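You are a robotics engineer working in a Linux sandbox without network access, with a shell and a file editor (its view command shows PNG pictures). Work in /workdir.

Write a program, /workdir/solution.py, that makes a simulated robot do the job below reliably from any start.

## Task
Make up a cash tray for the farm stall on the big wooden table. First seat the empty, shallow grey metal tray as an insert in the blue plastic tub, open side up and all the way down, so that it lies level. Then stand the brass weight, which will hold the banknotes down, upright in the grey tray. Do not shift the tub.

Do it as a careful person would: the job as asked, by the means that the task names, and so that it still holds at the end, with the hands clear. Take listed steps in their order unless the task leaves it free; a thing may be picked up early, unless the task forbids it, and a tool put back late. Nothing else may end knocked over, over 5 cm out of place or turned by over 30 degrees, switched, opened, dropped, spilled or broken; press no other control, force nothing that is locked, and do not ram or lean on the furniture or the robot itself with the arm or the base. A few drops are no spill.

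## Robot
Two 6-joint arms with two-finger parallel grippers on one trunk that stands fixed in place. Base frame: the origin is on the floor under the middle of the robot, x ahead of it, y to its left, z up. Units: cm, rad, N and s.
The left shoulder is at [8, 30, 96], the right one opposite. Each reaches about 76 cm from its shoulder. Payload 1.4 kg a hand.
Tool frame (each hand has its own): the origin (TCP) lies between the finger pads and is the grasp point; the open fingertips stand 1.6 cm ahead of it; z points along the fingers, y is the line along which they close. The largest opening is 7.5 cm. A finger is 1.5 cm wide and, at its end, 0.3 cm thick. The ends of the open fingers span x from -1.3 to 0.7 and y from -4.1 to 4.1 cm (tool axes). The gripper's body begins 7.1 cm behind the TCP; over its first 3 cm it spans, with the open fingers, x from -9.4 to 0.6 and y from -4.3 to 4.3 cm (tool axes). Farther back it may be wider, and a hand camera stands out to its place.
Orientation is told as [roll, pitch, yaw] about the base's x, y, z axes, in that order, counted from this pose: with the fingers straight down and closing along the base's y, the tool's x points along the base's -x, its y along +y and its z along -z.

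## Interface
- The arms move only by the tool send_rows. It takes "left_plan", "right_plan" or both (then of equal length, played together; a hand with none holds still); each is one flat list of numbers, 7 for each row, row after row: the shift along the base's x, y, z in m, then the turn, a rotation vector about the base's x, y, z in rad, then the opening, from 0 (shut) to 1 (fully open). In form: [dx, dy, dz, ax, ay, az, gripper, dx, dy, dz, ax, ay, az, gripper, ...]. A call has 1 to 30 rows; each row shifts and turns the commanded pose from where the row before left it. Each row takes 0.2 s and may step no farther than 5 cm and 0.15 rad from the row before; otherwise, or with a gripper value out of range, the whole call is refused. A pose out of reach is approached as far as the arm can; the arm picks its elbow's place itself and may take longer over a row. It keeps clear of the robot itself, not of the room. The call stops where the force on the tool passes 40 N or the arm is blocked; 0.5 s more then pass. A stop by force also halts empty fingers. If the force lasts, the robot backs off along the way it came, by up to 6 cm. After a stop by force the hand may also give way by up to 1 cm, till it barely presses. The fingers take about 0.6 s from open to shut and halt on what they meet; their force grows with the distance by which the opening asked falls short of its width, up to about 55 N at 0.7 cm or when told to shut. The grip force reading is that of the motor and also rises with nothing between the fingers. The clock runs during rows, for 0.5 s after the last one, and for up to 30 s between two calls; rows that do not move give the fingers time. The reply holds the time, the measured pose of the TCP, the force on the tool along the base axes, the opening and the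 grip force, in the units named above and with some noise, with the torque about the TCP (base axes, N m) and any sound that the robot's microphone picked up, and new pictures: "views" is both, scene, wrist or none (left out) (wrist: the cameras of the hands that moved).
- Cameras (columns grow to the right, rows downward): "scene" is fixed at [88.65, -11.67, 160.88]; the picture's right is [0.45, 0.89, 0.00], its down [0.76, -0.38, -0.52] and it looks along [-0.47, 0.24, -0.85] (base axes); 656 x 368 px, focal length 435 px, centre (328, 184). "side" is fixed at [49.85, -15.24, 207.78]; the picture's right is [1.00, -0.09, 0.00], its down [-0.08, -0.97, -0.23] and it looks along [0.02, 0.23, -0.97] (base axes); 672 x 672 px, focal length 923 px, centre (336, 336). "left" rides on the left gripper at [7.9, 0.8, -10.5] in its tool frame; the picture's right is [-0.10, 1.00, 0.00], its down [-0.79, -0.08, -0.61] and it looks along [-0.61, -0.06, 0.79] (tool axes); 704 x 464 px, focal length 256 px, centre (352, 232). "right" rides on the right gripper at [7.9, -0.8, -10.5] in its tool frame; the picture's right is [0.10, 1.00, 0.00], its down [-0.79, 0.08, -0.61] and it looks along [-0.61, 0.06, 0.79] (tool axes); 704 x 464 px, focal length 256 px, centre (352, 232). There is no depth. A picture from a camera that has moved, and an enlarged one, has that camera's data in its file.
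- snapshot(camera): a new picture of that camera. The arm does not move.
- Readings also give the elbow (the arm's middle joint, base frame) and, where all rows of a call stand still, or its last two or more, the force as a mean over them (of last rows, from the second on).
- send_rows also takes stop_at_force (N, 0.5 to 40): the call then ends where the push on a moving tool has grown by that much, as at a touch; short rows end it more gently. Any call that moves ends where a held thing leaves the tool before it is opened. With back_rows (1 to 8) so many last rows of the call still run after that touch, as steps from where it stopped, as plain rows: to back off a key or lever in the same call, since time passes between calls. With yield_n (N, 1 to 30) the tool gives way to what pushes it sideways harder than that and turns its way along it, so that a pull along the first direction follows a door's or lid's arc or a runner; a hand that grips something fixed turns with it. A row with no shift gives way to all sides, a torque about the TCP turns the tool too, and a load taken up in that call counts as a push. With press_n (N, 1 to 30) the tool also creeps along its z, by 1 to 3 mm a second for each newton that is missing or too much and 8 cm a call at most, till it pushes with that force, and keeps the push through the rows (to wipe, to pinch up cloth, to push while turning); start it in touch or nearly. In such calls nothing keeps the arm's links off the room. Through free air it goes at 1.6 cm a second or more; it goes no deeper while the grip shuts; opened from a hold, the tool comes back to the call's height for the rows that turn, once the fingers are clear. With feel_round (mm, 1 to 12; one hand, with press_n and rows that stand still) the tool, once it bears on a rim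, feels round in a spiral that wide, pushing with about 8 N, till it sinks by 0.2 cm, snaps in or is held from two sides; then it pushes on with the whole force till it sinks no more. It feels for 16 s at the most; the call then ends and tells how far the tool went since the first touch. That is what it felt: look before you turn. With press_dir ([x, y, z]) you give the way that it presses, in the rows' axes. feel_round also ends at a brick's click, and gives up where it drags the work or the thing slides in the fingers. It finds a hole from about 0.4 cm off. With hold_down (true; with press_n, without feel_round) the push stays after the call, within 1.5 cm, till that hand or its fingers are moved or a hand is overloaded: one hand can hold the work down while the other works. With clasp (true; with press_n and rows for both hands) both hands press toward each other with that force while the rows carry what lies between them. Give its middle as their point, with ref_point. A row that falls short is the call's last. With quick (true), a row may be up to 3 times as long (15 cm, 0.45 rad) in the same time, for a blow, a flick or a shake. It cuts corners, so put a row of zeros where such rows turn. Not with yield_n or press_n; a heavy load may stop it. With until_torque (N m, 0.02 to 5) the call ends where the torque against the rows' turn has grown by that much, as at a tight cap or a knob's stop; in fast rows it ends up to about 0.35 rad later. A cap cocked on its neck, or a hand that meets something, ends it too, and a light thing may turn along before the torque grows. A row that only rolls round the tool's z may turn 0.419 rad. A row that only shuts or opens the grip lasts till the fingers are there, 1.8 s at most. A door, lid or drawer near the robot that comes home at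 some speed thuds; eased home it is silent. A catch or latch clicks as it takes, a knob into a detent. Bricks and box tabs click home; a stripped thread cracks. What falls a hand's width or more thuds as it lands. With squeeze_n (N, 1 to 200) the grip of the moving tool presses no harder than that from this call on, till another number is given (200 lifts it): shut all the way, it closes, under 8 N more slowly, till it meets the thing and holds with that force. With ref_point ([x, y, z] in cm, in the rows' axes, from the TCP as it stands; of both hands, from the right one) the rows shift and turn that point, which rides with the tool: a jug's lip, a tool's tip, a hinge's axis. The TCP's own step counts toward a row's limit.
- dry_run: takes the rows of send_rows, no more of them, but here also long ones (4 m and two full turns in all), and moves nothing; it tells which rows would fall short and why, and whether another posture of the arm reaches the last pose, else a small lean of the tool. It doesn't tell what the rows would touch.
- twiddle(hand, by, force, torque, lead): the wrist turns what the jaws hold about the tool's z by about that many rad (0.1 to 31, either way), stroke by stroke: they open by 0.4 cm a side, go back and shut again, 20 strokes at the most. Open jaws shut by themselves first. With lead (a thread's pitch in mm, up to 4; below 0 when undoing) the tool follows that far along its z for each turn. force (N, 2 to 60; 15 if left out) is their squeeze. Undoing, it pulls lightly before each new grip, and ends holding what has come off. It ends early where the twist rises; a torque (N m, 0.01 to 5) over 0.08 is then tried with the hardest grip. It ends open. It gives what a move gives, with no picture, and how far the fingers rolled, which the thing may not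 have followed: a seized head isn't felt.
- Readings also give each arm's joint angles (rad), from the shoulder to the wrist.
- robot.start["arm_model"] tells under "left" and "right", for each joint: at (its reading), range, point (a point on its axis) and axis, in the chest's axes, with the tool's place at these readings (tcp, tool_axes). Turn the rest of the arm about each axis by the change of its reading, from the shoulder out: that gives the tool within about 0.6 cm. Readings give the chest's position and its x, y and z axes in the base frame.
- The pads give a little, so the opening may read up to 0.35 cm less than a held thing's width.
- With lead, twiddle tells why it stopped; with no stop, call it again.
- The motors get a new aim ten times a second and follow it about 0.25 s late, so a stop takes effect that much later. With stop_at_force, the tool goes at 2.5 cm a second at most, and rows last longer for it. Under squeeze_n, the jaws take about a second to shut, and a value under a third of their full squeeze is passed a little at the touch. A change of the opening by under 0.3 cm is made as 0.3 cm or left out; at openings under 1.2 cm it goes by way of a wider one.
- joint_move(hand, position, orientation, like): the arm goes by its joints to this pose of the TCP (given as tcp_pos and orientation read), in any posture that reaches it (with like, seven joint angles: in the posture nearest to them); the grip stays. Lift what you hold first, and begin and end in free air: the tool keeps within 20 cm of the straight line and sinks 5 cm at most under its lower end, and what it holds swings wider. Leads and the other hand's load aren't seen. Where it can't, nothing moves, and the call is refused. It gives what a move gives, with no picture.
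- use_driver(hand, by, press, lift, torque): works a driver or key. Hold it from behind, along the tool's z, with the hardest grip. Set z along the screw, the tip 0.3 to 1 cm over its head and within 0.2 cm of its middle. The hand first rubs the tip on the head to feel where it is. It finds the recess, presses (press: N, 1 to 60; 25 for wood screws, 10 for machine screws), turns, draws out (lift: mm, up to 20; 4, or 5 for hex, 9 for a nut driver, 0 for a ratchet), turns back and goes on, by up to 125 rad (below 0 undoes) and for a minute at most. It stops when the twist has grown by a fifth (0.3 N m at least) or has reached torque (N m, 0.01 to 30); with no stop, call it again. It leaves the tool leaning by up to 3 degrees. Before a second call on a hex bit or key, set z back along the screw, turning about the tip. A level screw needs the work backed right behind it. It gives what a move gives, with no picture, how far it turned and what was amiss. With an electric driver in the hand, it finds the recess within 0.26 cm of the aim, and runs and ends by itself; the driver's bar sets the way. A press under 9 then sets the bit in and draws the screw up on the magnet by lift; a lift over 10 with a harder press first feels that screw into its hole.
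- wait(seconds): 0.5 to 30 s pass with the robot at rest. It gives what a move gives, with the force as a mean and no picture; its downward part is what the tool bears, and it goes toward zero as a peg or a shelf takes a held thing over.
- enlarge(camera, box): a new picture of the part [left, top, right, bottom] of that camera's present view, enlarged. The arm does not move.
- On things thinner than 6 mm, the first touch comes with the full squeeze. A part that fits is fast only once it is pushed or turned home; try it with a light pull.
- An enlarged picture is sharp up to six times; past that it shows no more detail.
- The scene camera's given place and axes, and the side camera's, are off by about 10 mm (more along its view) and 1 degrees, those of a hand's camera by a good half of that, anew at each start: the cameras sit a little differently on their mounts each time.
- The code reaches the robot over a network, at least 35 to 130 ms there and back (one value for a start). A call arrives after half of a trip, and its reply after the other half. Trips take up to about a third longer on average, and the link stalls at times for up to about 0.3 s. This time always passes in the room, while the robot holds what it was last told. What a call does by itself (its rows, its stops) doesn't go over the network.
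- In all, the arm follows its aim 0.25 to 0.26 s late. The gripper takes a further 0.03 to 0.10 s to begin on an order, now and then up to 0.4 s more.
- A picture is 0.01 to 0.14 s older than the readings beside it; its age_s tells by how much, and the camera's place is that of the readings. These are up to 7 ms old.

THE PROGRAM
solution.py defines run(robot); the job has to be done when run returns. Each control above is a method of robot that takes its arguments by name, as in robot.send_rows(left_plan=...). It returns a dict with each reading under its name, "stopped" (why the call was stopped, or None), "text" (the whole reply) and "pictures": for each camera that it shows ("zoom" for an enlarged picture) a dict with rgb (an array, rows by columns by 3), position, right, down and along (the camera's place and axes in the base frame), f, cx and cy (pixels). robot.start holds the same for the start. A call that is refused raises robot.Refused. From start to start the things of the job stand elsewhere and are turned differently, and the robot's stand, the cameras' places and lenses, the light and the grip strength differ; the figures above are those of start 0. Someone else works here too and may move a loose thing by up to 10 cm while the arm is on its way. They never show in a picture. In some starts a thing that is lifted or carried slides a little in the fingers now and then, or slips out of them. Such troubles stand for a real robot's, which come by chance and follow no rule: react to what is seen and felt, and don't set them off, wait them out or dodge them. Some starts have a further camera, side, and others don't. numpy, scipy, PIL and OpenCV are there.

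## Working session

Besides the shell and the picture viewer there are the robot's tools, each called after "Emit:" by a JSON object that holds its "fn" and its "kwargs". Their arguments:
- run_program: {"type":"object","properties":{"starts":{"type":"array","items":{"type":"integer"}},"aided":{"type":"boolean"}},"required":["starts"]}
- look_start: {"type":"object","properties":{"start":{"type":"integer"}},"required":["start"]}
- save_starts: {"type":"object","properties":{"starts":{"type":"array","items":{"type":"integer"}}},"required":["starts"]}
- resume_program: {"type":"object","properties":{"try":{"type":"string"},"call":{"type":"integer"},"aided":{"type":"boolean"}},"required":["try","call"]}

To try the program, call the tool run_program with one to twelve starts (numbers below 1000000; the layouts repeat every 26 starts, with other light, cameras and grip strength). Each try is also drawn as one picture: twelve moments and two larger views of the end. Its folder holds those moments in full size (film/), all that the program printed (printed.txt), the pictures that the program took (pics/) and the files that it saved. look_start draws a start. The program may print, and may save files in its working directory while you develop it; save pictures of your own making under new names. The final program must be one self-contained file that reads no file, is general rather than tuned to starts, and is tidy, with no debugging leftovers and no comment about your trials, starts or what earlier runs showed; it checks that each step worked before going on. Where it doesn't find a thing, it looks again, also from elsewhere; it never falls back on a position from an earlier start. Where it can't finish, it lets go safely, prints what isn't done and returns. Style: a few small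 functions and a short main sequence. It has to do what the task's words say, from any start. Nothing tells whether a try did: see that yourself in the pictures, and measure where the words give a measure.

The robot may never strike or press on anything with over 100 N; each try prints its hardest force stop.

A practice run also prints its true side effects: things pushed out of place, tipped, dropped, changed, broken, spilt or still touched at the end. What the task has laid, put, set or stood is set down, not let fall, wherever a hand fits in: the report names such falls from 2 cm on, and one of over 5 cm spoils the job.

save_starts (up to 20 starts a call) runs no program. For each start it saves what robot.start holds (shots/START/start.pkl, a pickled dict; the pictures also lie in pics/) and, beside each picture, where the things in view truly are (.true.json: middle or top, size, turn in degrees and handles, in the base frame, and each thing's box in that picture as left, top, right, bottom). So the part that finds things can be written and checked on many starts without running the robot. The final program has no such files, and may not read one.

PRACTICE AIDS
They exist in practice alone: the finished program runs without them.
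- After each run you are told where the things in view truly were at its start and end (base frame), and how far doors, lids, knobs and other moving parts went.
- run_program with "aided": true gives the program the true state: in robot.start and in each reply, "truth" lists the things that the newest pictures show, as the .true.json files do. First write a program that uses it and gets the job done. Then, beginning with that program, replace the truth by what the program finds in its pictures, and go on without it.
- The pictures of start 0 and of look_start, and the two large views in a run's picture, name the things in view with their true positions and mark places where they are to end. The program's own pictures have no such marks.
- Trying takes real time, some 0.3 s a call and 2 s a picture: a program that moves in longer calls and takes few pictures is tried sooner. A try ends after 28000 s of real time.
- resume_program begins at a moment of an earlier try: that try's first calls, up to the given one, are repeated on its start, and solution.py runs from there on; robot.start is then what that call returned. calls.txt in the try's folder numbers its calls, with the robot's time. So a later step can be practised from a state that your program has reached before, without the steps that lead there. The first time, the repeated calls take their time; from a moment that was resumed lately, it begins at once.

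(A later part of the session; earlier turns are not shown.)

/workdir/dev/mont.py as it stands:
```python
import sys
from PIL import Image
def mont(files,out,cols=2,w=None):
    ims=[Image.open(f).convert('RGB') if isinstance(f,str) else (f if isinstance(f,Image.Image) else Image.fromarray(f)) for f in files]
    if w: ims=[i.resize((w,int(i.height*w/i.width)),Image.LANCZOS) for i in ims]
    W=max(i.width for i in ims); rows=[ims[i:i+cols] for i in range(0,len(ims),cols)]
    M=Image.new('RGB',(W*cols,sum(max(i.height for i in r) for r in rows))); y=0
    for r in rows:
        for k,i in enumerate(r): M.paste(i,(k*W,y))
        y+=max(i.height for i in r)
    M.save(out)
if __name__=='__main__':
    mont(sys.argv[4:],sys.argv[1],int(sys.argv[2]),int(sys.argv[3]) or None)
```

View /workdir/m.png

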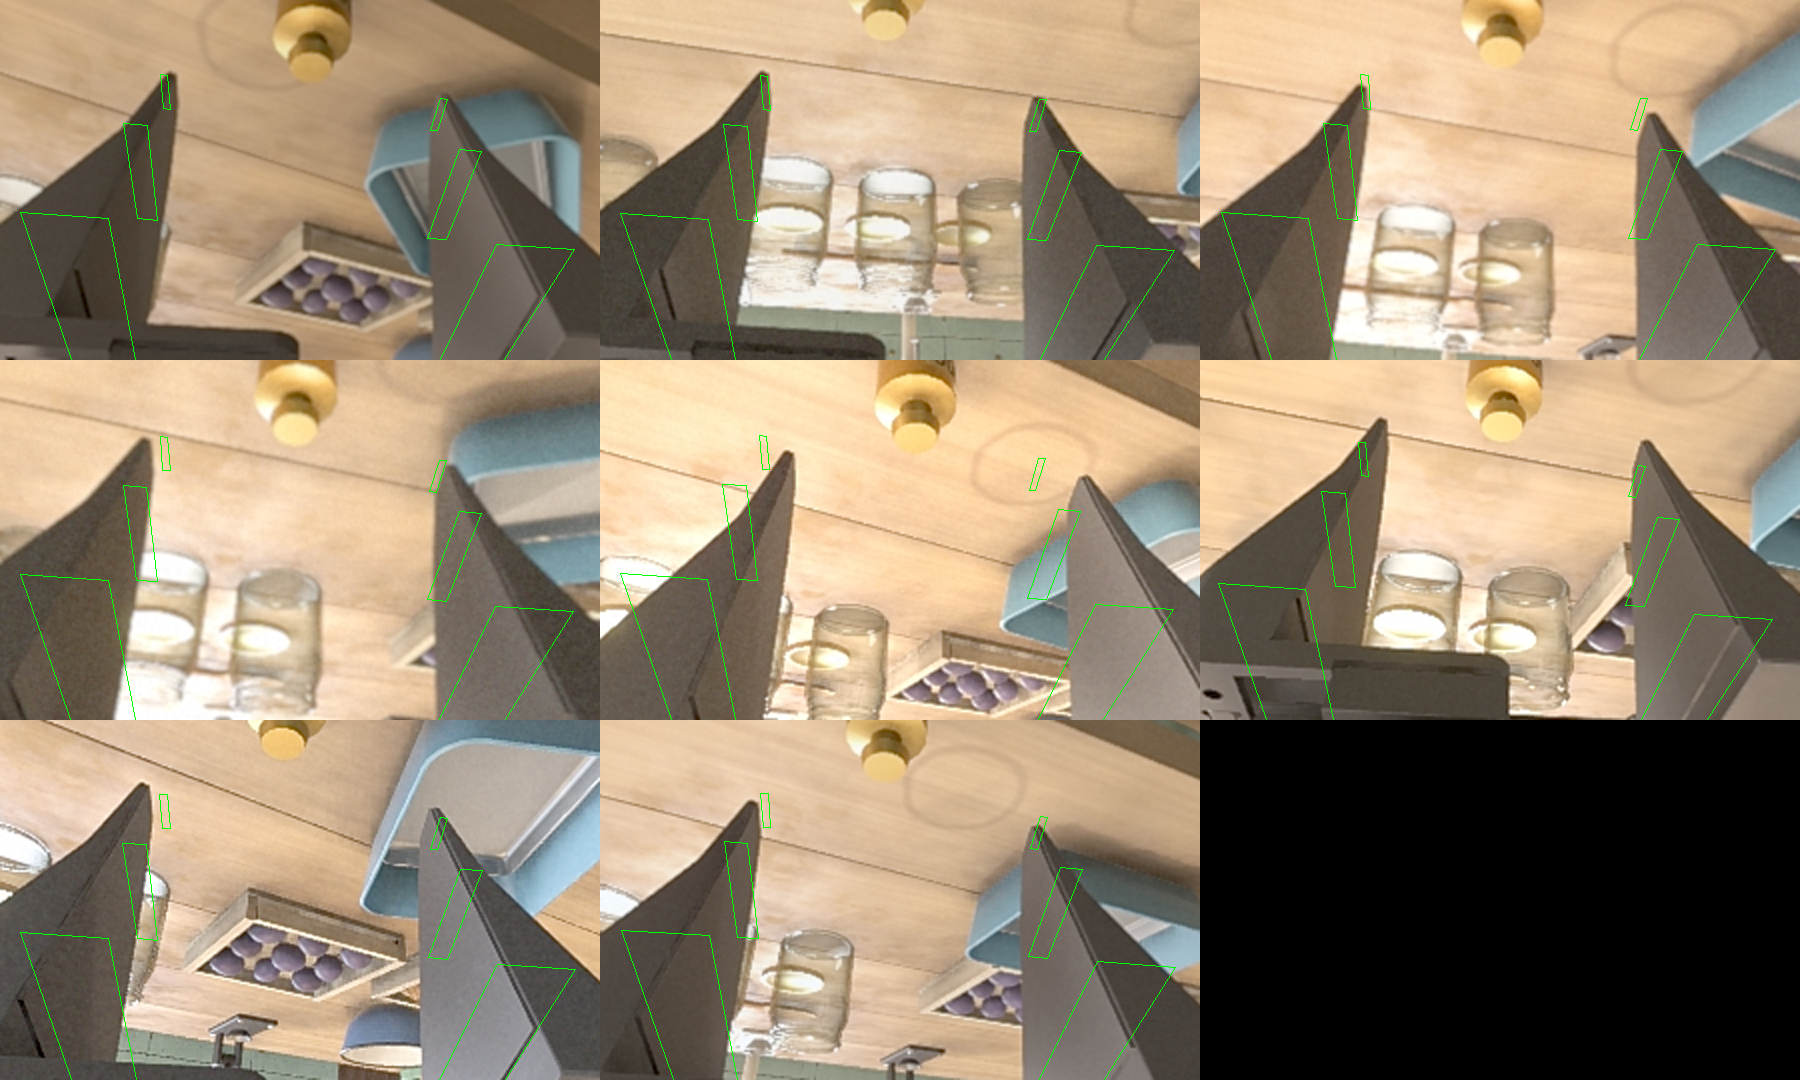

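```bash
cd /workdir; cat > dev/vis.py <<'E'
import cv2
import numpy as np
from scipy.spatial.transform import Rotation

TABLE = 80.0
UP = np.array([0.0, 0.0, 1.0])
FINGERS_DOWN = np.diag([-1.0, 1.0, -1.0])

# Shapes are convex parts, each a stack of rounded rectangles: (height, half length, half width, corner radius).
SHAPES = {
    "tub": [[(0.0, 8.6, 5.6, 1.3), (0.4, 9.05, 6.05, 1.7), (5.5, 10.0, 7.0, 2.5)]],
    "tray": [[(0.0, 7.0, 5.0, 0.7), (0.3, 7.3, 5.3, 1.0), (1.85, 7.5, 5.5, 1.2), (2.0, 7.4, 5.4, 1.1)]],
    "weight": [[(0.0, 2.15, 2.15, 2.15), (3.6, 2.15, 2.15, 2.15), (4.3, 0.8, 0.8, 0.8)],
               [(4.7, 0.8, 0.8, 0.8), (5.0, 1.25, 1.25, 1.25), (5.9, 1.05, 1.05, 1.05)]],
}
WALL = 0.25
# Cuts through a finger in the tool frame: (z, least x, greatest x, thickness).
FINGER = [(1.6, -0.5, 0.6, 0.2), (-0.7, -2.6, 0.6, 0.55), (-3.7, -5.2, 0.6, 1.6), (-6.6, -9.4, 0.6, 2.4)]


def frame(p, R=np.eye(3)):
    T = np.eye(4)
    T[:3, :3], T[:3, 3] = R, p
    return T


def turn(rotvec):
    return Rotation.from_rotvec(rotvec).as_matrix()


def apply(T, points):
    return points @ T[:3, :3].T + T[:3, 3]


def nudged(T, step):
    return frame(T[:3, 3] + step[:3], turn(step[3:]) @ T[:3, :3])


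def gap(T, T0):
    return np.r_[T[:3, 3] - T0[:3, 3], Rotation.from_matrix(T[:3, :3] @ T0[:3, :3].T).as_rotvec()]


def ring(z, a, b, r):
    t = np.radians(np.arange(4)[:, None] * 90 + np.linspace(0, 90, 7))
    sx, sy = np.array([[1], [-1], [-1], [1]]), np.array([[1], [1], [-1], [-1]])
    return np.c_[(sx * (a - r) + r * np.cos(t)).ravel(), (sy * (b - r) + r * np.sin(t)).ravel(), np.full(28, z)]


def finger_parts(opening, cuts=None):
    cuts = cuts or FINGER
    return [np.array([(x, side * (opening / 2 + y), z) for z, x0, x1, thick in pair for x in (x0, x1) for y in (0, thick)])
            for side in (1, -1) for pair in zip(cuts, cuts[1:])]


def ball(centre, radius):
    ways = np.array([(x, y, z) for x in (-1, 0, 1) for y in (-1, 0, 1) for z in (-1, 0, 1) if x or y or z], float)
    return np.asarray(centre) + radius * ways / np.linalg.norm(ways, axis=1, keepdims=True)


def hand_parts(opening):
    body = np.array([(x, y, z) for x in (-9.5, 0.9) for y in (-4.6, 4.6) for z in (-6.6, -9.0)])
    return finger_parts(opening) + [body]


def arm_parts(tool, opening, elbow):
    wrist = np.r_[ball((-4.4, 0, -10), 3.5), ball((-4.4, 0, -17), 6), ball((-4.4, 0, -24), 6)]
    camera = np.r_[ball((9, 0, -11.3), 2), ball((-1, 0, -11.3), 1)]
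    parts = [apply(tool, p) for p in hand_parts(opening) + [wrist, camera]]
    return parts + [np.r_[apply(tool, ball((-4.4, 0, -24), 5)), ball(elbow, 5)]]


class Belief:
    """A pose that the pictures may correct, and how far it may stray from where it is expected."""

    def __init__(self, T, sigma, name=None, parts=None):
        self.T, self.sigma, self.name, self.parent = T, np.array(sigma, float), name, None
        self.parts = parts or [np.vstack([ring(*r) for r in part]) for part in SHAPES.get(name, [])]


def depth_inside(name, points):
    """How far points (in the shape's frame) lie inside its side wall; far outside above and below it."""
    z, a, b, r = np.array(SHAPES[name][0]).T
    a, b, r = (np.interp(points[..., 2], z, v) for v in (a, b, r))
    dx, dy = np.abs(points[..., 0]) - a + r, np.abs(points[..., 1]) - b + r
    depth = r - np.hypot(np.maximum(dx, 0), np.maximum(dy, 0)) - np.minimum(np.maximum(dx, dy), 0)
    return np.where((points[..., 2] > 0) & (points[..., 2] < z[-1]), depth, -99)


def hides(thing, points, eye):
    """Which of the points the thing covers, seen from the eye."""
    rays = eye - points
    rays /= np.linalg.norm(rays, axis=1, keepdims=True)
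    path = apply(np.linalg.inv(thing.T), points[:, None] + np.arange(0.5, 20, 0.3)[:, None] * rays[:, None])
    depth = depth_inside(thing.name, path)
    return ((depth > -0.2) & ((depth < 0.4) | (path[..., 2] < 0.4))).any(1)


class View:
    """A picture whose camera rides at `mount` on the pose `carrier`."""

    def __init__(self, picture, carrier, mount):
        self.carrier, self.mount = carrier, mount
        self.f, self.centre = picture["f"], np.array([picture["cx"], picture["cy"]]) - 0.5
        light = np.log(cv2.GaussianBlur(picture["rgb"].astype(np.float32), (0, 0), 1.0) + 10)
        self.colour = np.dstack([light[..., 0] - light[..., 2], LUM * light[..., 1]])
        self.free = np.zeros(light.shape[:2], np.uint8)
        self.free[3:-3, 3:-3] = 1

    @property
    def camera(self):
        return self.carrier.T @ self.mount

    def project(self, points):
        local = apply(np.linalg.inv(self.camera), points)
        return self.f * local[..., :2] / np.maximum(local[..., 2:], 0.1) + self.centre, local[..., 2]

    def blank(self, parts, margin):
        for part in parts:
            pixels, depth = self.project(part)
            if (depth > 1).sum() > 2:
                hull = cv2.convexHull(pixels[depth > 1].astype(np.int32))
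                cv2.fillConvexPoly(self.free, hull, 0)
                cv2.polylines(self.free, [hull], True, 0, int(2 * margin * self.f / max(depth.max(), 10)) + 1)

    def read(self, layer, pixels):
        pixels = pixels.astype(np.float32)
        return cv2.remap(layer, pixels[..., 0], pixels[..., 1], cv2.INTER_LINEAR, borderMode=cv2.BORDER_REPLICATE)

LUM=0.4
SPACING=0.5
def spread(corners):
    """Evenly spaced points on a closed line, and the line's direction at each."""
    corners = np.r_[corners, corners[:1]]
    run = np.r_[0, np.cumsum(np.linalg.norm(np.diff(corners, axis=0), axis=1))]
    at = lambda s: np.stack([np.interp(s % run[-1], run, c) for c in corners.T], 1)
    s = np.arange(0, run[-1], SPACING)
    return at(s), at(s + 0.1) - at(s - 0.1)


def outline(view, thing, others):
    """The visible edge points of a thing (in its own frame) and their outward normals in the picture."""
    eye = view.camera[:3, 3]
    lines, hulls = [], []
    for part in thing.parts:
        pixels, depth = view.project(apply(thing.T, part))
        if (depth > 1).sum() < 4:
            return np.zeros((0, 3)), np.zeros((0, 2))
        order = cv2.convexHull(pixels[depth > 1].astype(np.float32), returnPoints=False)[:, 0]
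        lines.append(spread(part[depth > 1][order]))
        hulls.append(pixels[depth > 1][order].astype(np.float32))
    if thing.name in ("tub", "tray"):
        z, a, b, r = SHAPES[thing.name][0][-1]
        points, ways = spread(ring(z, a - WALL, b - WALL, r - WALL))
        sight = apply(np.linalg.inv(thing.T), eye) - points
        near = (np.cross(ways, UP) * sight).sum(1) > 0.3 * np.linalg.norm(ways, axis=1) * np.linalg.norm(sight, axis=1)
        lines.append((points[near], ways[near]))
    source = np.concatenate([np.full(len(line[0]), i) for i, line in enumerate(lines)])
    points, ways = (np.vstack(v) for v in zip(*lines))
    pixels = view.project(apply(thing.T, points))[0]
    along = view.project(apply(thing.T, points + ways))[0] - pixels
    normals = along[:, ::-1] * [1, -1] / (np.linalg.norm(along, axis=1, keepdims=True) + 1e-9)
    seen = view.read(view.free, pixels[None])[0] > 0
    if len(hulls) > 1:
        for i, hull in enumerate(hulls):
            seen &= (source == i) | [cv2.pointPolygonTest(hull, tuple(p), False) < 0 for p in pixels + 2 * normals]
    for other in others:
        if other is not thing and other.name in SHAPES and seen.any():
            seen[seen] = ~hides(other, apply(thing.T, points[seen]), eye)
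    return points[seen], normals[seen]


def nearest_edges(view, pixels, normals, reach):
    """For each point, the offset (pixels) and clearness (0 to 1) of the best edge within about `reach` pixels."""
    n = int(min(2 * reach.max(), 70)) + 4
    offsets = np.arange(-n, n + 1)
    line = pixels[:, None] + offsets[:, None] * normals[:, None]
    side = (normals[:, ::-1] * [2, -2])[:, None]
    colour = sum(view.read(view.colour, line + k * side) for k in (-1, 0, 1)) / 3
    step = np.linalg.norm(colour[:, 3:] - colour[:, :-3], axis=2) * view.read(view.free, line)[:, 1:-2]
    before, here, after = step[:, :-2], step[:, 1:-1], step[:, 2:]
    place = offsets[2:-3] + 0.5 + 0.5 * (before - after) / np.minimum(before + after - 2 * here, -1e-6)
    clear = np.where((here >= before) & (here > after), here ** 2 / (here ** 2 + E0 ** 2), 0)
    best = np.arange(len(pixels)), (clear * np.exp(-0.5 * np.minimum((place / reach[:, None]) ** 2, 50))).argmax(1)
    return np.where(clear[best] > 0, place[best], 0), clear[best]
E0=0.12

def motion_rows(points, pulls, T):
    return np.c_[pulls, np.cross(points - T[:3, 3], pulls)]


def fit(views, things, reaches=(1.5, 1.0, 0.6, 0.3, 0.2), homes=None):
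    """Move the things and the cameras' carriers till the outlines lie on edges."""
    beliefs = list(dict.fromkeys([v.carrier for v in views] + things))
    slot = {b: slice(6 * i, 6 * i + 6) for i, b in enumerate(beliefs)}
    for reach in reaches:
        outlines = [(v, t, *outline(v, t, things)) for v in views for t in things]
        for _ in range(3):
            rows, misses, support = [], [], {}
            for view, thing, points, normals in outlines:
                if len(points) == 0:
                    continue
                points = apply(thing.T, points)
                pixels, depth = view.project(points)
                scale = view.f / depth
                offset, clear = nearest_edges(view, pixels, normals, np.maximum(reach * scale, 1.5))
                miss = offset / scale
                weight = np.sqrt(clear / (1 + (2 * miss / reach) ** 2)) / np.hypot(0.1 + reach / 2, 1.5 / scale)
                pulls = np.c_[normals, -(normals * (pixels - view.centre)).sum(1) / view.f] @ view.camera[:3, :3].T
                J = np.zeros((len(points), 6 * len(beliefs)))
                J[:, slot[thing]] = motion_rows(points, pulls, thing.T)
                J[:, slot[view.carrier]] -= motion_rows(points, pulls, view.carrier.T)
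                rows.append(J * weight[:, None])
                misses.append(miss * weight)
                support[view, thing] = clear * np.exp(-0.5 * (miss / np.hypot(0.1, 1 / scale)) ** 2)
            stray = 0
            for b in beliefs:
                J = np.zeros((6, 6 * len(beliefs)))
                J[:, slot[b]] = np.eye(6)
                home = homes[b]
                if b.parent in slot:
                    home = b.parent.T @ np.linalg.inv(homes[b.parent]) @ home
                    J[:3, slot[b.parent]] = -motion_rows(np.tile(home[:3, 3], (3, 1)), np.eye(3), b.parent.T)
                    J[3:, slot[b.parent]][:, 3:] = -np.eye(3)
                rows.append(J / b.sigma[:, None])
                misses.append(gap(home, b.T) / b.sigma)
                stray += (misses[-1] ** 2).sum()
            J, miss = np.vstack(rows), np.concatenate(misses)
            step = np.linalg.solve(J.T @ J, J.T @ miss)
            for b in beliefs:
                b.T = nudged(b.T, step[slot[b]])
    return sum(s.sum() for s in support.values()) - stray, support


def refine(views, things, tries=6, reaches=(1.5, 1.0, 0.6, 0.3, 0.2)):
    beliefs = list(dict.fromkeys([v.carrier for v in views] + things))
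    homes = {b: b.T for b in beliefs}
    rng, best = np.random.default_rng(0), None
    for attempt in range(tries):
        for b in beliefs:
            b.T = nudged(homes[b], rng.normal(size=6) * b.sigma * (0.7 if attempt else 0))
        score, support = fit(views, things, reaches, homes)
        if best is None or score > best[0]:
            best = score, support, [b.T for b in beliefs]
    for b, T in zip(beliefs, best[2]):
        b.T = T
    return best[1]


def camera_frame(picture):
    return frame(picture["position"], np.c_[picture["right"], picture["down"], picture["along"]])


def read_pose(reply, hand):
    return frame(reply[hand + "_tcp_pos"], Rotation.from_euler("xyz", reply[hand + "_orientation"]).as_matrix() @ FINGERS_DOWN)
E
cat > dev/data.py <<'E'
import sys,pickle,glob; sys.path.insert(0,'dev')
import vis
from vis import *
from mont import mont
D=np.radians
NAMES={'tray':('nut catch tray',1.0,90),'weight':('500 gram weight',2.95,0),'tub':('blue tray',0.4,0)}
def truth(r):
    T={t['name']:t for t in r['truth']}; out={}
    for n,(k,h,dy) in NAMES.items():
        if k in T:
            t=T[k]; c=np.array(t.get('centre',t.get('top')))
            out[n]=frame(c-h*UP,turn(UP*D(t['yaw']+dy)))
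    return out
def draw(view,pic,things,sup=None,k=1):
    im=np.ascontiguousarray(cv2.resize((255*(pic['rgb']/255)**0.7).astype('uint8'),None,fx=k,fy=k,interpolation=cv2.INTER_CUBIC))
    fr=cv2.resize(view.free,None,fx=k,fy=k)
    im[fr==0]=im[fr==0]*0.7+[60,0,60]
    for t in things:
        p,n=outline(view,t,things)
        if len(p):
            px,_=view.project(apply(t.T,p))
            for q in px: cv2.circle(im,tuple((((q+.5)*k-.5)*16).astype(int)),20,(0,255,0) if t.name!='tray' else (255,0,0),-1,cv2.LINE_AA,4)
    return im
def logs(run): return pickle.load(open(run+'/log.pkl','rb'))
RUNS=sorted(glob.glob('runs/005_*'))
E
cat > dev/shape.py <<'E'
# refine the shape numbers on the enlarged fixed-camera pictures, poses free
from data import *
from scipy.optimize import least_squares
items={n:[] for n in SHAPES}
for run in RUNS:
    L=logs(run)
    fs=[(t,a,r) for t,(a,r) in L if t in('first_scene','first_side')]
    for (t,a,r),n in zip(fs,['tray','tub','weight']*2):
        tr=truth(r)
        if n in tr: items[n].append((r['pictures']['zoom'],tr[n],None))
    for t,(a,r) in L:
        if t in('above','high','wabove','wat') and not run.endswith('t4'):
            h='right' if t[0]=='w' else 'left'; n='weight' if t[0]=='w' else 'tray'
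            items[n].append((r['pictures'][h],truth(r)[n],(a,h)))
        if t in('whigh',) and 'tub' in truth(r): items['tub'].append((r['pictures']['right'],truth(r)['tub'],(a,'right')))
ims=[]
for n in SHAPES:
  for pic,T,hand in items[n]:
    if hand:
        tool=read_pose(*hand); cam=Belief(tool,[1.2]*3+[D(3.5)]*3); v=View(pic,cam,np.linalg.inv(tool)@camera_frame(pic)); v.blank([apply(tool,p) for p in hand_parts(hand[0][hand[1]+'_opening'])],0.8)
    else:
        cam=Belief(camera_frame(pic),[1.2]*3+[D(.8)]*3); v=View(pic,cam,np.eye(4))
    th=Belief(T,[.03]*3+[D(.3)]*3,n); T0=cam.T
    s=refine([v],[th],8)
    x=s.get((v,th),np.zeros(1))
    print(n,'hand' if hand else 'fixed',len(x),x.mean().round(2),gap(cam.T,T0)[:3].round(1),np.degrees(gap(cam.T,T0)[3:]).round(1)) if x.mean()<0.6 else None
    ims.append((n,v,pic,th,hand))
pickle.dump(ims,open('dev/shape.pkl','wb'))
E
time python3 dev/shape.py; cat > dev/t.py <<'E'
from data import *
ims=pickle.load(open('dev/shape.pkl','rb'))
out=[]
for n in SHAPES:
    for hd in (False,True):
        c=[i for i in ims if i[0]==n and bool(i[4])==hd]
        for nn,v,pic,th,hand in (c[2],c[-1]):
            k=4 if n=='weight' else 2
            im=draw(v,pic,[th],k=k); px,_=v.project(apply(th.T,np.vstack(th.parts)))
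            a=np.maximum(px.min(0)*k-20,0).astype(int); b=(px.max(0)*k+20).astype(int)
            im=im[a[1]:b[1],a[0]:b[0]]; s=min(480/im.shape[1],400/im.shape[0]); out.append(cv2.resize(im,None,fx=s,fy=s,interpolation=cv2.INTER_AREA))
mont(out,'m.png',4)
E
python3 dev/t.py
```

```text
tray hand 134 0.58 [-2.3  1.   0.2] [-4.   3.2  2.1]
weight fixed 49 0.51 [0.5 0.3 0.3] [-0.1 -0.3  0.2]
real	0m11.216s
user	0m10.376s
sys	0m0.991s
```

View /workdir/m.png

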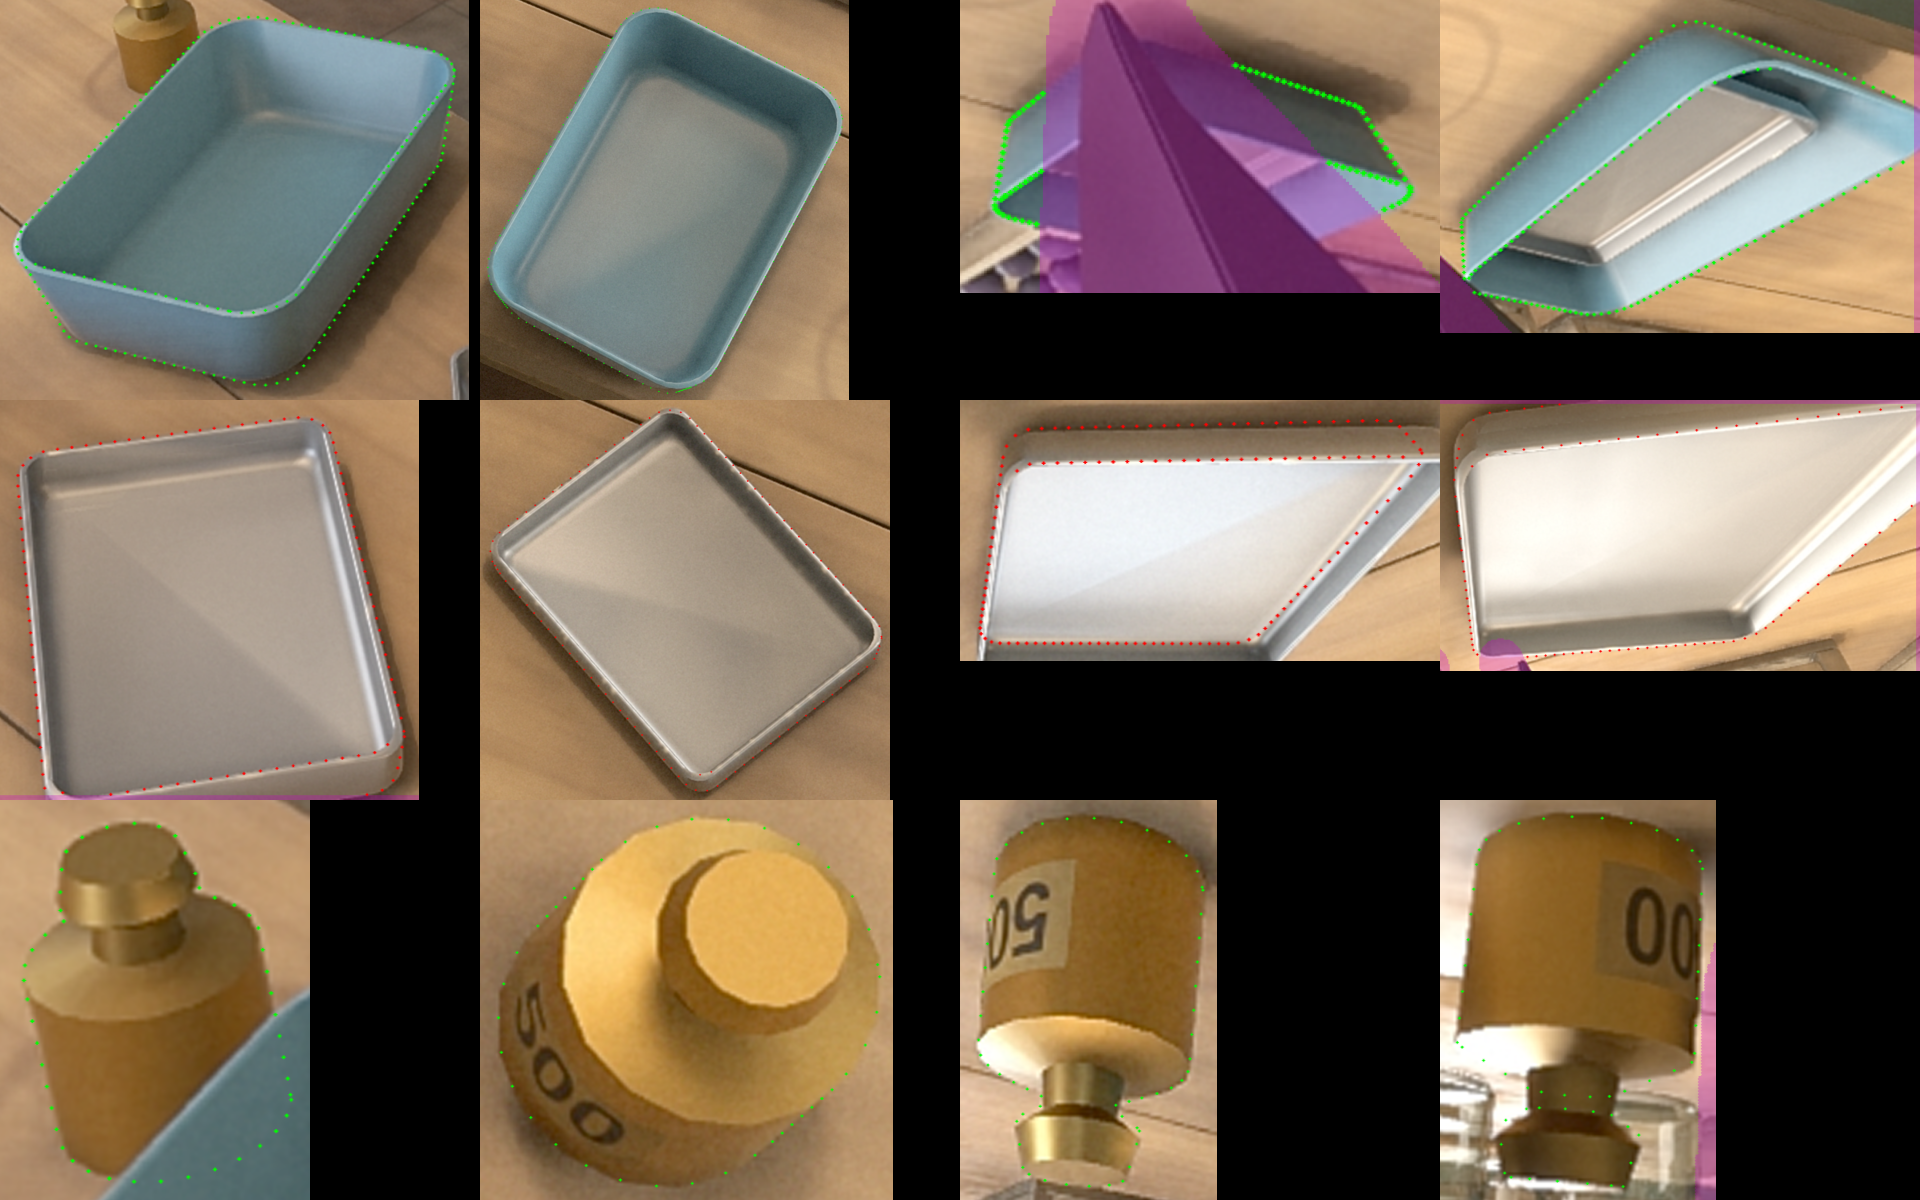

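```bash
cd /workdir; python3 - <<'E'
s=open('dev/vis.py').read()
s=s.replace("self.colour = np.dstack([light[..., 0] - light[..., 2], LUM * light[..., 1]])","self.colour = np.dstack([light[..., 0] - light[..., 2], light[..., 1]])")
s=s.replace("return np.zeros((0, 3)), np.zeros((0, 2))","return np.zeros((0, 3)), np.zeros((0, 2)), np.zeros(0)")
s=s.replace("    return points[seen], normals[seen]\n","    shade = np.where((source < len(hulls)) & (thing.name in SHAPES), LUM[0], LUM[1])\n    return points[seen], normals[seen], shade[seen]\n")
s=s.replace("def nearest_edges(view, pixels, normals, reach):","def nearest_edges(view, pixels, normals, shade, reach):")
s=s.replace("step = np.linalg.norm(colour[:, 3:] - colour[:, :-3], axis=2) * view.read(view.free, line)[:, 1:-2]","step = colour[:, 3:] - colour[:, :-3]\n    step = np.hypot(step[..., 0], shade[:, None] * step[..., 1]) * view.read(view.free, line)[:, 1:-2]")
s=s.replace("for view, thing, points, normals in outlines","for view, thing, points, normals, shade in outlines").replace("nearest_edges(view, pixels, normals, np.max","nearest_edges(view, pixels, normals, shade, np.max")
s=s.replace("LUM=0.4","LUM=[0.12,0.4]").replace("E0=0.12","E0=0.1")
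open('dev/vis.py','w').write(s)
s=open('dev/data.py').read()
s=s.replace("p,n=outline(view,t,things)","p,n,_=outline(view,t,things)")
open('dev/data.py','w').write(s)
E
python3 dev/shape.py; cat > dev/shape2.py <<'E'
from data import *
from scipy.optimize import minimize
ims=pickle.load(open('dev/shape.pkl','rb'))
def mk(n,x):
    if n=='tub': return [[(0,10-x[0]-x[1],7-x[0]-x[1],x[3]-x[1]),(x[2],10-x[0],7-x[0],x[3]),(5.5,10,7,x[4])]]
    if n=='tray': return [[(0,7.5-x[0]-x[1],5.5-x[0]-x[1],max(x[3]-x[1],.1)),(x[2],7.5-x[0],5.5-x[0],x[3]),(1.85,7.5,5.5,x[4]),(2.0,7.4,5.4,x[4]-.1)]]
    return [[(0,)+(x[5],)*3,(x[0],)+(x[5],)*3,(4.3,.8,.8,.8)],[(x[1]-.3,.8,.8,.8),(x[1],)+(x[2],)*3,(x[4],)+(x[3],)*3]]
X={'tub':[1.0,.4,.4,1.7,2.5],'tray':[.2,.3,.3,1.,1.2],'weight':[3.6,5.,1.25,1.05,5.9,2.15]}
for n in SHAPES:
    c=[i for i in ims if i[0]==n]
    def sc(x,keep=False):
        SHAPES[n]=mk(n,x); tot=[]
        for _,v,pic,th,hand in c:
            t=Belief(th.T,th.sigma,n); T0=v.carrier.T
            s=fit([v],[t],(0.3,0.2),{t:t.T,v.carrier:T0})[1].get((v,t))
            if not keep: v.carrier.T=T0
            if s is not None: tot.append(s.mean())
        return np.mean(tot)
    x=np.array(X[n]); best=sc(x); print(n,best)
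    for st in(0.15,0.15,0.07,0.04):
        for i in range(len(x)):
            for sg in(1,-1):
                while True:
                    y=x.copy(); y[i]+=sg*st; s=sc(y)
                    if s>best+2e-4: x,best=y,s
                    else: break
        sc(x,True); best=sc(x)
    print(n,best,x.round(2),np.round(np.concatenate(mk(n,x)),2).tolist())
E
time python3 dev/shape2.py
```

```text
weight fixed 49 0.51 [0.5 0.3 0.3] [-0.1 -0.3  0.2]
tub 0.8455952385535825
tub 0.8723321220186779 [1.11 0.7  0.36 2.12 2.58] [[0.0, 8.19, 5.19, 1.42], [0.36, 8.89, 5.89, 2.12], [5.5, 10.0, 7.0, 2.58]]
tray 0.7948662007266852
tray 0.8096459647052086 [0.2  0.3  0.49 0.73 1.2 ] [[0.0, 7.0, 5.0, 0.43], [0.49, 7.3, 5.3, 0.73], [1.85, 7.5, 5.5, 1.2], [2.0, 7.4, 5.4, 1.1]]
weight 0.788925448880524
weight 0.8164390463201852 [3.67 5.23 1.22 1.05 5.97 2.15] [[0.0, 2.15, 2.15, 2.15], [3.67, 2.15, 2.15, 2.15], [4.3, 0.8, 0.8, 0.8], [4.93, 0.8, 0.8, 0.8], [5.23, 1.22, 1.22, 1.22], [5.97, 1.05, 1.05, 1.05]]
real	0m23.541s
user	0m23.560s
sys	0m0.148s
```

```bash
cd /workdir; python3 - <<'E'
s=open('dev/vis.py').read()
i=s.index('SHAPES = {'); j=s.index('WALL =')
s=s[:i]+'''SHAPES = {
    "tub": [[(0.0, 8.3, 5.3, 1.5), (0.4, 8.9, 5.9, 2.1), (5.5, 10.0, 7.0, 2.6)]],
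    "tray": [[(0.0, 7.0, 5.0, 0.5), (0.45, 7.3, 5.3, 0.8), (1.85, 7.5, 5.5, 1.2), (2.0, 7.4, 5.4, 1.1)]],
    "weight": [[(0.0, 2.15, 2.15, 2.15), (3.65, 2.15, 2.15, 2.15), (4.3, 0.8, 0.8, 0.8)],
               [(4.9, 0.8, 0.8, 0.8), (5.2, 1.2, 1.2, 1.2), (5.95, 1.05, 1.05, 1.05)]],
}
'''+s[j:]
open('dev/vis.py','w').write(s)
E
cat >> dev/data.py <<'E'
def calib(pic,a,hand,cuts=None,tries=12,start=None):
    nominal=np.linalg.inv(read_pose(a,hand))@camera_frame(pic); op=a[hand+'_opening']
    cam=Belief(nominal if start is None else start,[.6]*3+[D(.6)]*3); v=View(pic,cam,np.eye(4))
    v.free[300:]=0
    f=Belief(np.eye(4),[1e-3]*6,parts=finger_parts(op,cuts))
    s=refine([v],[f],tries) if start is None else fit([v],[f],(.3,.2,.2),{cam:nominal,f:f.T})[1]
    return cam.T,nominal,s[v,f].mean(),v,f
E
cat > dev/fing2.py <<'E'
from data import *
its=[]
for run in RUNS:
    a,r=dict(logs(run))['whigh']; its.append((r['pictures']['right'],a))
def mk(x): return [(1.6,x[0],0.6,x[1]),(x[2],x[3],0.6,x[4]),(-3.7,x[5],0.6,x[6]),(-6.6,-9.4,.6,x[7])]
x=np.array([-.5,.2,-.7,-2.6,.55,-5.2,1.6,2.4])
for rep in range(2):
  M=[calib(p,a,'right',mk(x)) for p,a in its]
  def sc(x): return np.mean([calib(p,a,'right',mk(x),start=m[0])[2] for (p,a),m in zip(its,M)])
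  best=sc(x); print(best)
  for st in(0.2,0.07):
    for i in range(len(x)):
        for sg in(1,-1):
            while True:
                y=x.copy(); y[i]+=sg*st; s=sc(y)
                if s>best+1e-3: x,best=y,s
                else: break
  print(best,x.round(2))
M=[calib(p,a,'right',mk(x)) for p,a in its]; out=[]
for m,(p,a) in zip(M,its):
    g=gap(m[0],m[1]); print(g[:3].round(2),np.degrees(g[3:]).round(2),m[2].round(2))
    out.append(draw(m[3],p,[m[4]],k=2)[340:620,360:1060])
mont(out[:6],'m.png',3,600)
E
time python3 dev/fing2.py
```

```text
0.8184088100856909
0.8508513749525799 [-0.9   0.06 -0.7  -2.6   0.35 -5.    1.6   2.47]
0.8509023045452424
0.8575565128245176 [-0.9   0.06 -0.7  -2.6   0.42 -4.86  1.6   2.67]
[-0.06 -0.12 -0.31] [-0.05 -0.06  0.02] 0.85
[-0.55  0.4   0.2 ] [-0.08 -0.09 -0.07] 0.86
[-0.08  0.26  0.28] [ 0.06 -0.   -0.12] 0.86
[-0.13  0.12 -0.2 ] [ 0.18 -0.01 -0.14] 0.88
[-0.27  0.01  0.69] [ 0.29  0.1  -0.15] 0.87
[-0.7   0.21  1.  ] [ 0.06  0.03 -0.07] 0.85
[-0.29 -0.78  0.86] [ 0.26 -0.    0.1 ] 0.85
[-0.35 -0.32 -0.92] [ 0.04 -0.14  0.02] 0.83
real	0m17.356s
user	0m17.400s
sys	0m0.159s
```

View /workdir/m.png

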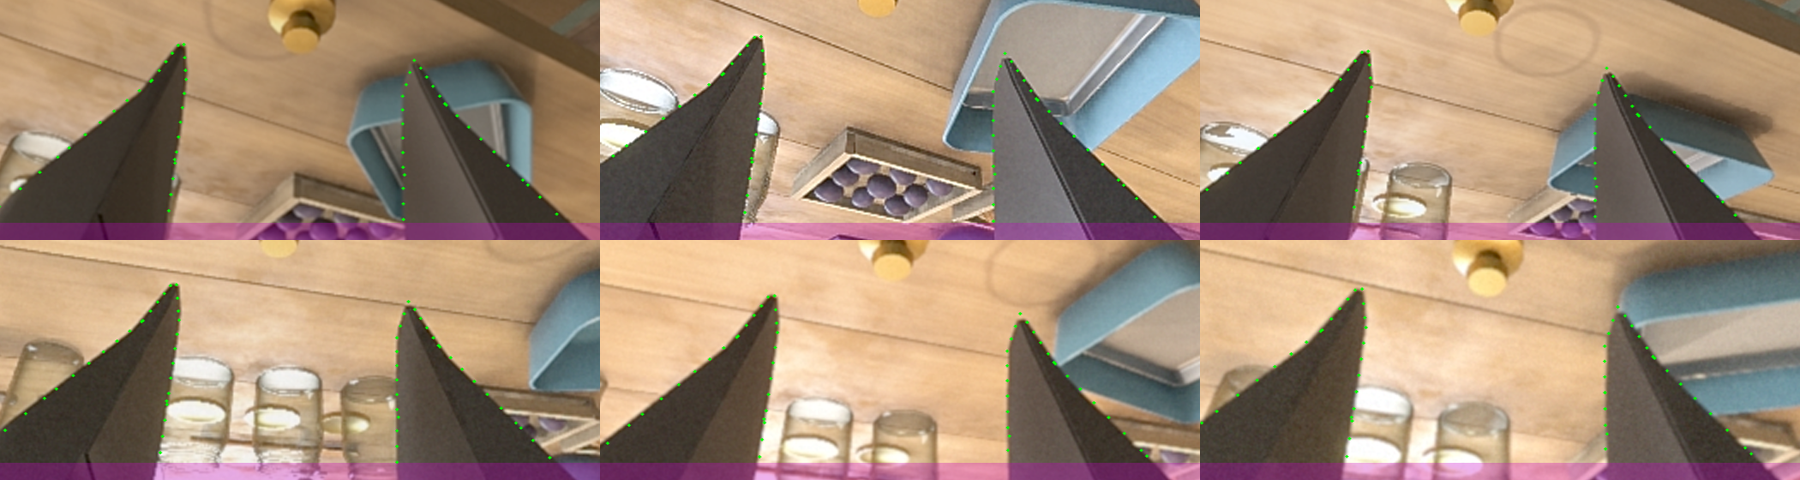

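```bash
cd /workdir; sed -i 's/x=np.array(\[-.5,.2,/x=np.array([-.5,.18,/; s/for i in range(len(x)):/for i in (0,2,3,4,5,6,7):/' dev/fing2.py; python3 dev/fing2.py | tail -9; cat > dev/err.py <<'E'
from data import *
vis.FINGER[:]=[(1.6,-0.8,0.6,0.18),(-0.7,-2.6,0.6,0.5),(-3.7,-4.9,0.6,1.65),(-6.6,-9.4,0.6,2.7)]
MO={}
for run in RUNS:
    L=logs(run); Dd=dict(L); mounts={}
    for h,tags in(('left',('high','above','up')),('right',('whigh',))):
        c=[calib(Dd[t][1]['pictures'][h],Dd[t][0],h) for t in tags]
        mounts[h]=max(c,key=lambda m:m[2])[0]
    MO[run]=mounts
    print(run)
    for t in('high','above','at','over','mid','up','whigh','wabove','wover','wup'):
        if t not in Dd: continue
        a,r=Dd[t]; h='right' if t[0]=='w' else 'left'
        T0=read_pose(a,h); cam=Belief(T0,[1.]*3+[D(3.)]*3); v=View(r['pictures'][h],cam,mounts[h]); v.blank([apply(T0,p) for p in hand_parts(a[h+'_opening'])],0.3)
        th=[Belief(T,[.03]*3+[D(.3)]*3 if T[2,3]<80.9 else [.05]*3+[D(3)]*2+[D(.4)],n) for n,T in truth(r).items()]
        s=refine([v],th,10); g=gap(cam.T,T0)
        if run[-2:] in('t1','t7','10','32','t9'): print(f'  {t:7}',g[:3].round(1),np.degrees(g[3:]).round(1),'tool',np.degrees(g[3:]@T0[:3,:3]).round(1),[round(float(x.mean()),2) for x in s.values()])
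pickle.dump(MO,open('dev/mounts.pkl','wb'))
E
time python3 dev/err.py
```

```text
0.8428173623098911 [-0.9   0.18 -0.7  -2.6   0.35 -5.    1.6   2.67]
[-0.08 -0.12 -0.3 ] [-0.03 -0.02  0.02] 0.83
[-0.56  0.4   0.19] [-0.06 -0.05 -0.09] 0.85
[-0.09  0.27  0.28] [ 0.09  0.05 -0.13] 0.84
[-0.15  0.11 -0.19] [ 0.18  0.02 -0.14] 0.86
[-0.29  0.01  0.71] [ 0.31  0.12 -0.15] 0.86
[-0.73  0.21  1.04] [ 0.11  0.08 -0.1 ] 0.83
[-0.32 -0.78  0.88] [0.27 0.06 0.09] 0.86
[-0.37 -0.32 -0.9 ] [ 0.05 -0.11  0.02] 0.81
runs/005_start1
  high    [ 0.   0.1 -0. ] [-0.6  2.7 -0.8] tool [1.2 2.7 0.2] [0.81, 0.83]
  above   [-0.2  0.2 -0.2] [-0.5  2.2 -0.5] tool [0.9 2.2 0.1] [0.77, 0.8]
  at      [-0.2  0.2 -0.2] [-0.4  2.  -0.4] tool [0.7 1.9 0. ] [0.7, 0.73]
  over    [-0.2  0.6 -0.2] [ 1.   1.6 -0. ] tool [ 0.2  1.9 -0.1] [0.71, 0.68, 0.8]
  mid     [-0.2  0.5 -0.3] [ 0.7  0.7 -0. ] tool [-0.   1.   0.1] [0.79, 0.67, 0.81]
  up      [-0.2  0.5 -0.3] [1.  1.5 0.1] tool [ 0.1  1.8 -0.1] [0.78, 0.62, 0.78]
  whigh   [ 0.1 -0.4  0.3] [-1.4  2.3 -1.1] tool [0.7 2.6 1. ] [0.46, 0.7, 0.83]
  wabove  [-0.5 -0.5 -0.3] [-1.1  1.4 -1.5] tool [1.4 1.7 0.6] [0.76, 0.79]
  wover   [-0.2 -0.6 -0.8] [-1.8  2.  -0.6] tool [0.6 2.6 0.2] [0.63, 0.63, 0.9]
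  wup     [-0.1 -0.7 -0.7] [-1.6  1.6 -0.8] tool [0.8 2.2 0.3] [0.66, 0.65, 0.84]
runs/005_start10
  high    [ 0.   0.5 -1. ] [-0.6  8.4  2. ] tool [ 3.8  6.2 -4.5] [0.71, 0.41, 0.65]
  above   [-0.2  0.2 -1.1] [-0.6  8.1  1.7] tool [ 3.9  6.  -4.2] [0.74, 0.36, 0.71]
  at      [-0.4  0.2 -0.9] [-0.4  7.7  1.7] tool [ 3.5  5.8 -4. ] [0.71, 0.63, 0.71]
  over    [ 0.4  0.2 -1.1] [-2.1  3.6  0.4] tool [ 3.4 -0.4 -2.4] [0.44, 0.34, 0.32]
  mid     [0.6 0.4 1. ] [-6.3 -2.   1.1] tool [ 0.1 -6.6 -1.3] [0.18, 0.22, 0.34]
  up      [-0.1  1.4 -1.4] [2.4 6.4 2.5] tool [ 3.1  4.7 -4.6] [0.61, 0.77]
  whigh   [-0.1  0.4  0.5] [ 0.4 -2.3 -0.2] tool [ 0.6 -2.3  0. ] [0.53, 0.79, 0.82]
  wabove  [-0.6  0.2  0.9] [ 0.3 -2.4 -0.3] tool [ 0.7 -2.3 -0.4] [0.77, 0.75, 0.83]
  wover   [-0.7  0.1  0.7] [ 0.8 -2.5 -0.3] tool [ 0.8 -2.5 -0.3] [0.84, 0.95]
  wup     [-0.6  0.1  0.6] [ 0.6 -2.1 -0.1] tool [ 0.6 -2.1 -0.5] [0.83, 0.94]
runs/005_start32
  high    [ 0.6  0.4 -0.8] [-1.   4.5 -4. ] tool [1.2 4.4 4.1] [0.75, 0.5]
  above   [ 0.3  0.  -0.7] [ 0.1  5.3 -1.9] tool [-1.2  4.5  3.1] [0.76]
  at      [-0.  -0.1 -0.7] [ 0.4  4.2 -0.7] tool [-1.6  3.5  1.9] [0.63]
  over    [ 0.4  0.5 -0.9] [ 2.3  3.6 -2.6] tool [-0.5  3.6  3.4] [0.7, 0.82]
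  mid     [ 0.2  0.6 -0.9] [ 1.9  2.2 -2.2] tool [-0.4  2.2  3. ] [0.75, 0.83]
  up      [ 0.5  0.5 -0.8] [ 1.5  3.5 -2.6] tool [0.1 3.5 3. ] [0.71, 0.83]
  whigh   [-0.4  0.1  1. ] [ 1.2 -1.3 -0.5] tool [-0.5 -1.6  0.7] [0.42, 0.83, 0.76]
  wabove  [-0.5  0.1  0.8] [ 1.2 -1.2 -0.3] tool [-0.6 -1.5  0.5] [0.33, 0.86, 0.76]
  wup     [-0.2 -0.1  0.7] [ 1.4 -0.1 -0.7] tool [-1.  -0.6  1. ] [0.8, 0.84, 0.79]
runs/005_start4
runs/005_start5
runs/005_start7
  high    [ 0.1  0.1 -0.6] [-3.9  3.3  1.8] tool [ 1.9  3.2 -3.9] [0.81, 0.76]
  above   [-0.2 -0.  -0.5] [-3.3  2.6  1.8] tool [ 1.4  2.5 -3.5] [0.76, 0.79]
  at      [-0.2 -0.  -0.6] [-4.1  4.2  1.2] tool [ 2.4  4.1 -3.6] [0.6, 0.63]
  over    [-0.2  0.1 -0.4] [-0.3  0.7  2.3] tool [-1.6  0.7 -1.7] [0.52, 0.76]
  mid     [-0.1  0.5 -0.7] [-0.8  2.6  2.5] tool [-2.   2.7 -1.6] [0.58, 0.65]
  up      [-0.3  0.1 -0.5] [-1.1  1.1  2.2] tool [-1.1  1.5 -1.9] [0.77, 0.78]
  whigh   [-0.5 -0.3  0.3] [-0.8  3.1 -0.2] tool [0.3 3.2 0.1] [0.67, 0.68, 0.82]
  wabove  [-0.6 -0.5 -0.7] [-1.2  2.2  0.6] tool [ 0.1  2.3 -1. ] [0.74, 0.76]
  wover   [-0.1 -1.  -1.1] [-2.6  2.6 -0.2] tool [ 0.8  3.6 -0.6] [0.7, 0.69, 0.79]
  wup     [-0.1 -0.9 -1. ] [-2.8  2.1 -0.3] tool [ 1.2  3.2 -0.7] [0.49, 0.63, 0.77]
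runs/005_start8
runs/005_start9
  high    [ 1.1  0.1 -1. ] [0.5 3.4 0.1] tool [ 0.8  3.3 -0.6] [0.76, 0.39, 0.67]
  above   [ 0.9 -0.1 -1.1] [ 0.2  3.  -0.1] tool [ 1.   2.8 -0.5] [0.79, 0.36, 0.69]
  at      [ 0.8  0.  -1.1] [0.4 2.4 0.2] tool [ 0.5  2.4 -0.5] [0.71, 0.23, 0.77]
  over    [-0.  -0.1 -0.9] [0.3 1.1 0.6] tool [ 0.7  0.2 -1.1] [0.75, 0.31, 0.82]
  mid     [-0.1 -0.4 -1.1] [2.6 1.5 0.5] tool [ 1.2  2.5 -1.2] [0.69, 0.41, 0.74]
  up      [-0.1 -0.3 -1.2] [1.2 1.9 0.8] tool [ 1.3  1.1 -1.7] [0.75, 0.51, 0.75]
  whigh   [-0.6 -0.2  0.4] [-1.4  2.4  0.6] tool [ 0.8  2.6 -0.9] [0.71, 0.73, 0.82]
  wabove  [-0.9 -0.3 -0.2] [-1.9  2.3 -0.3] tool [ 1.4  2.5 -0.8] [0.75, 0.8, 0.82]
  wover   [-0.2 -1.1 -1.1] [-3.3  2.   0.8] tool [ 0.8  3.5 -1.7] [0.57, 0.62, 0.86]
  wup     [ 0.2 -0.9 -0.9] [-3.7  2.3  0.7] tool [ 1.   3.9 -1.6] [0.53, 0.71, 0.76]
real	0m45.912s
user	0m45.333s
sys	0m0.128s
```

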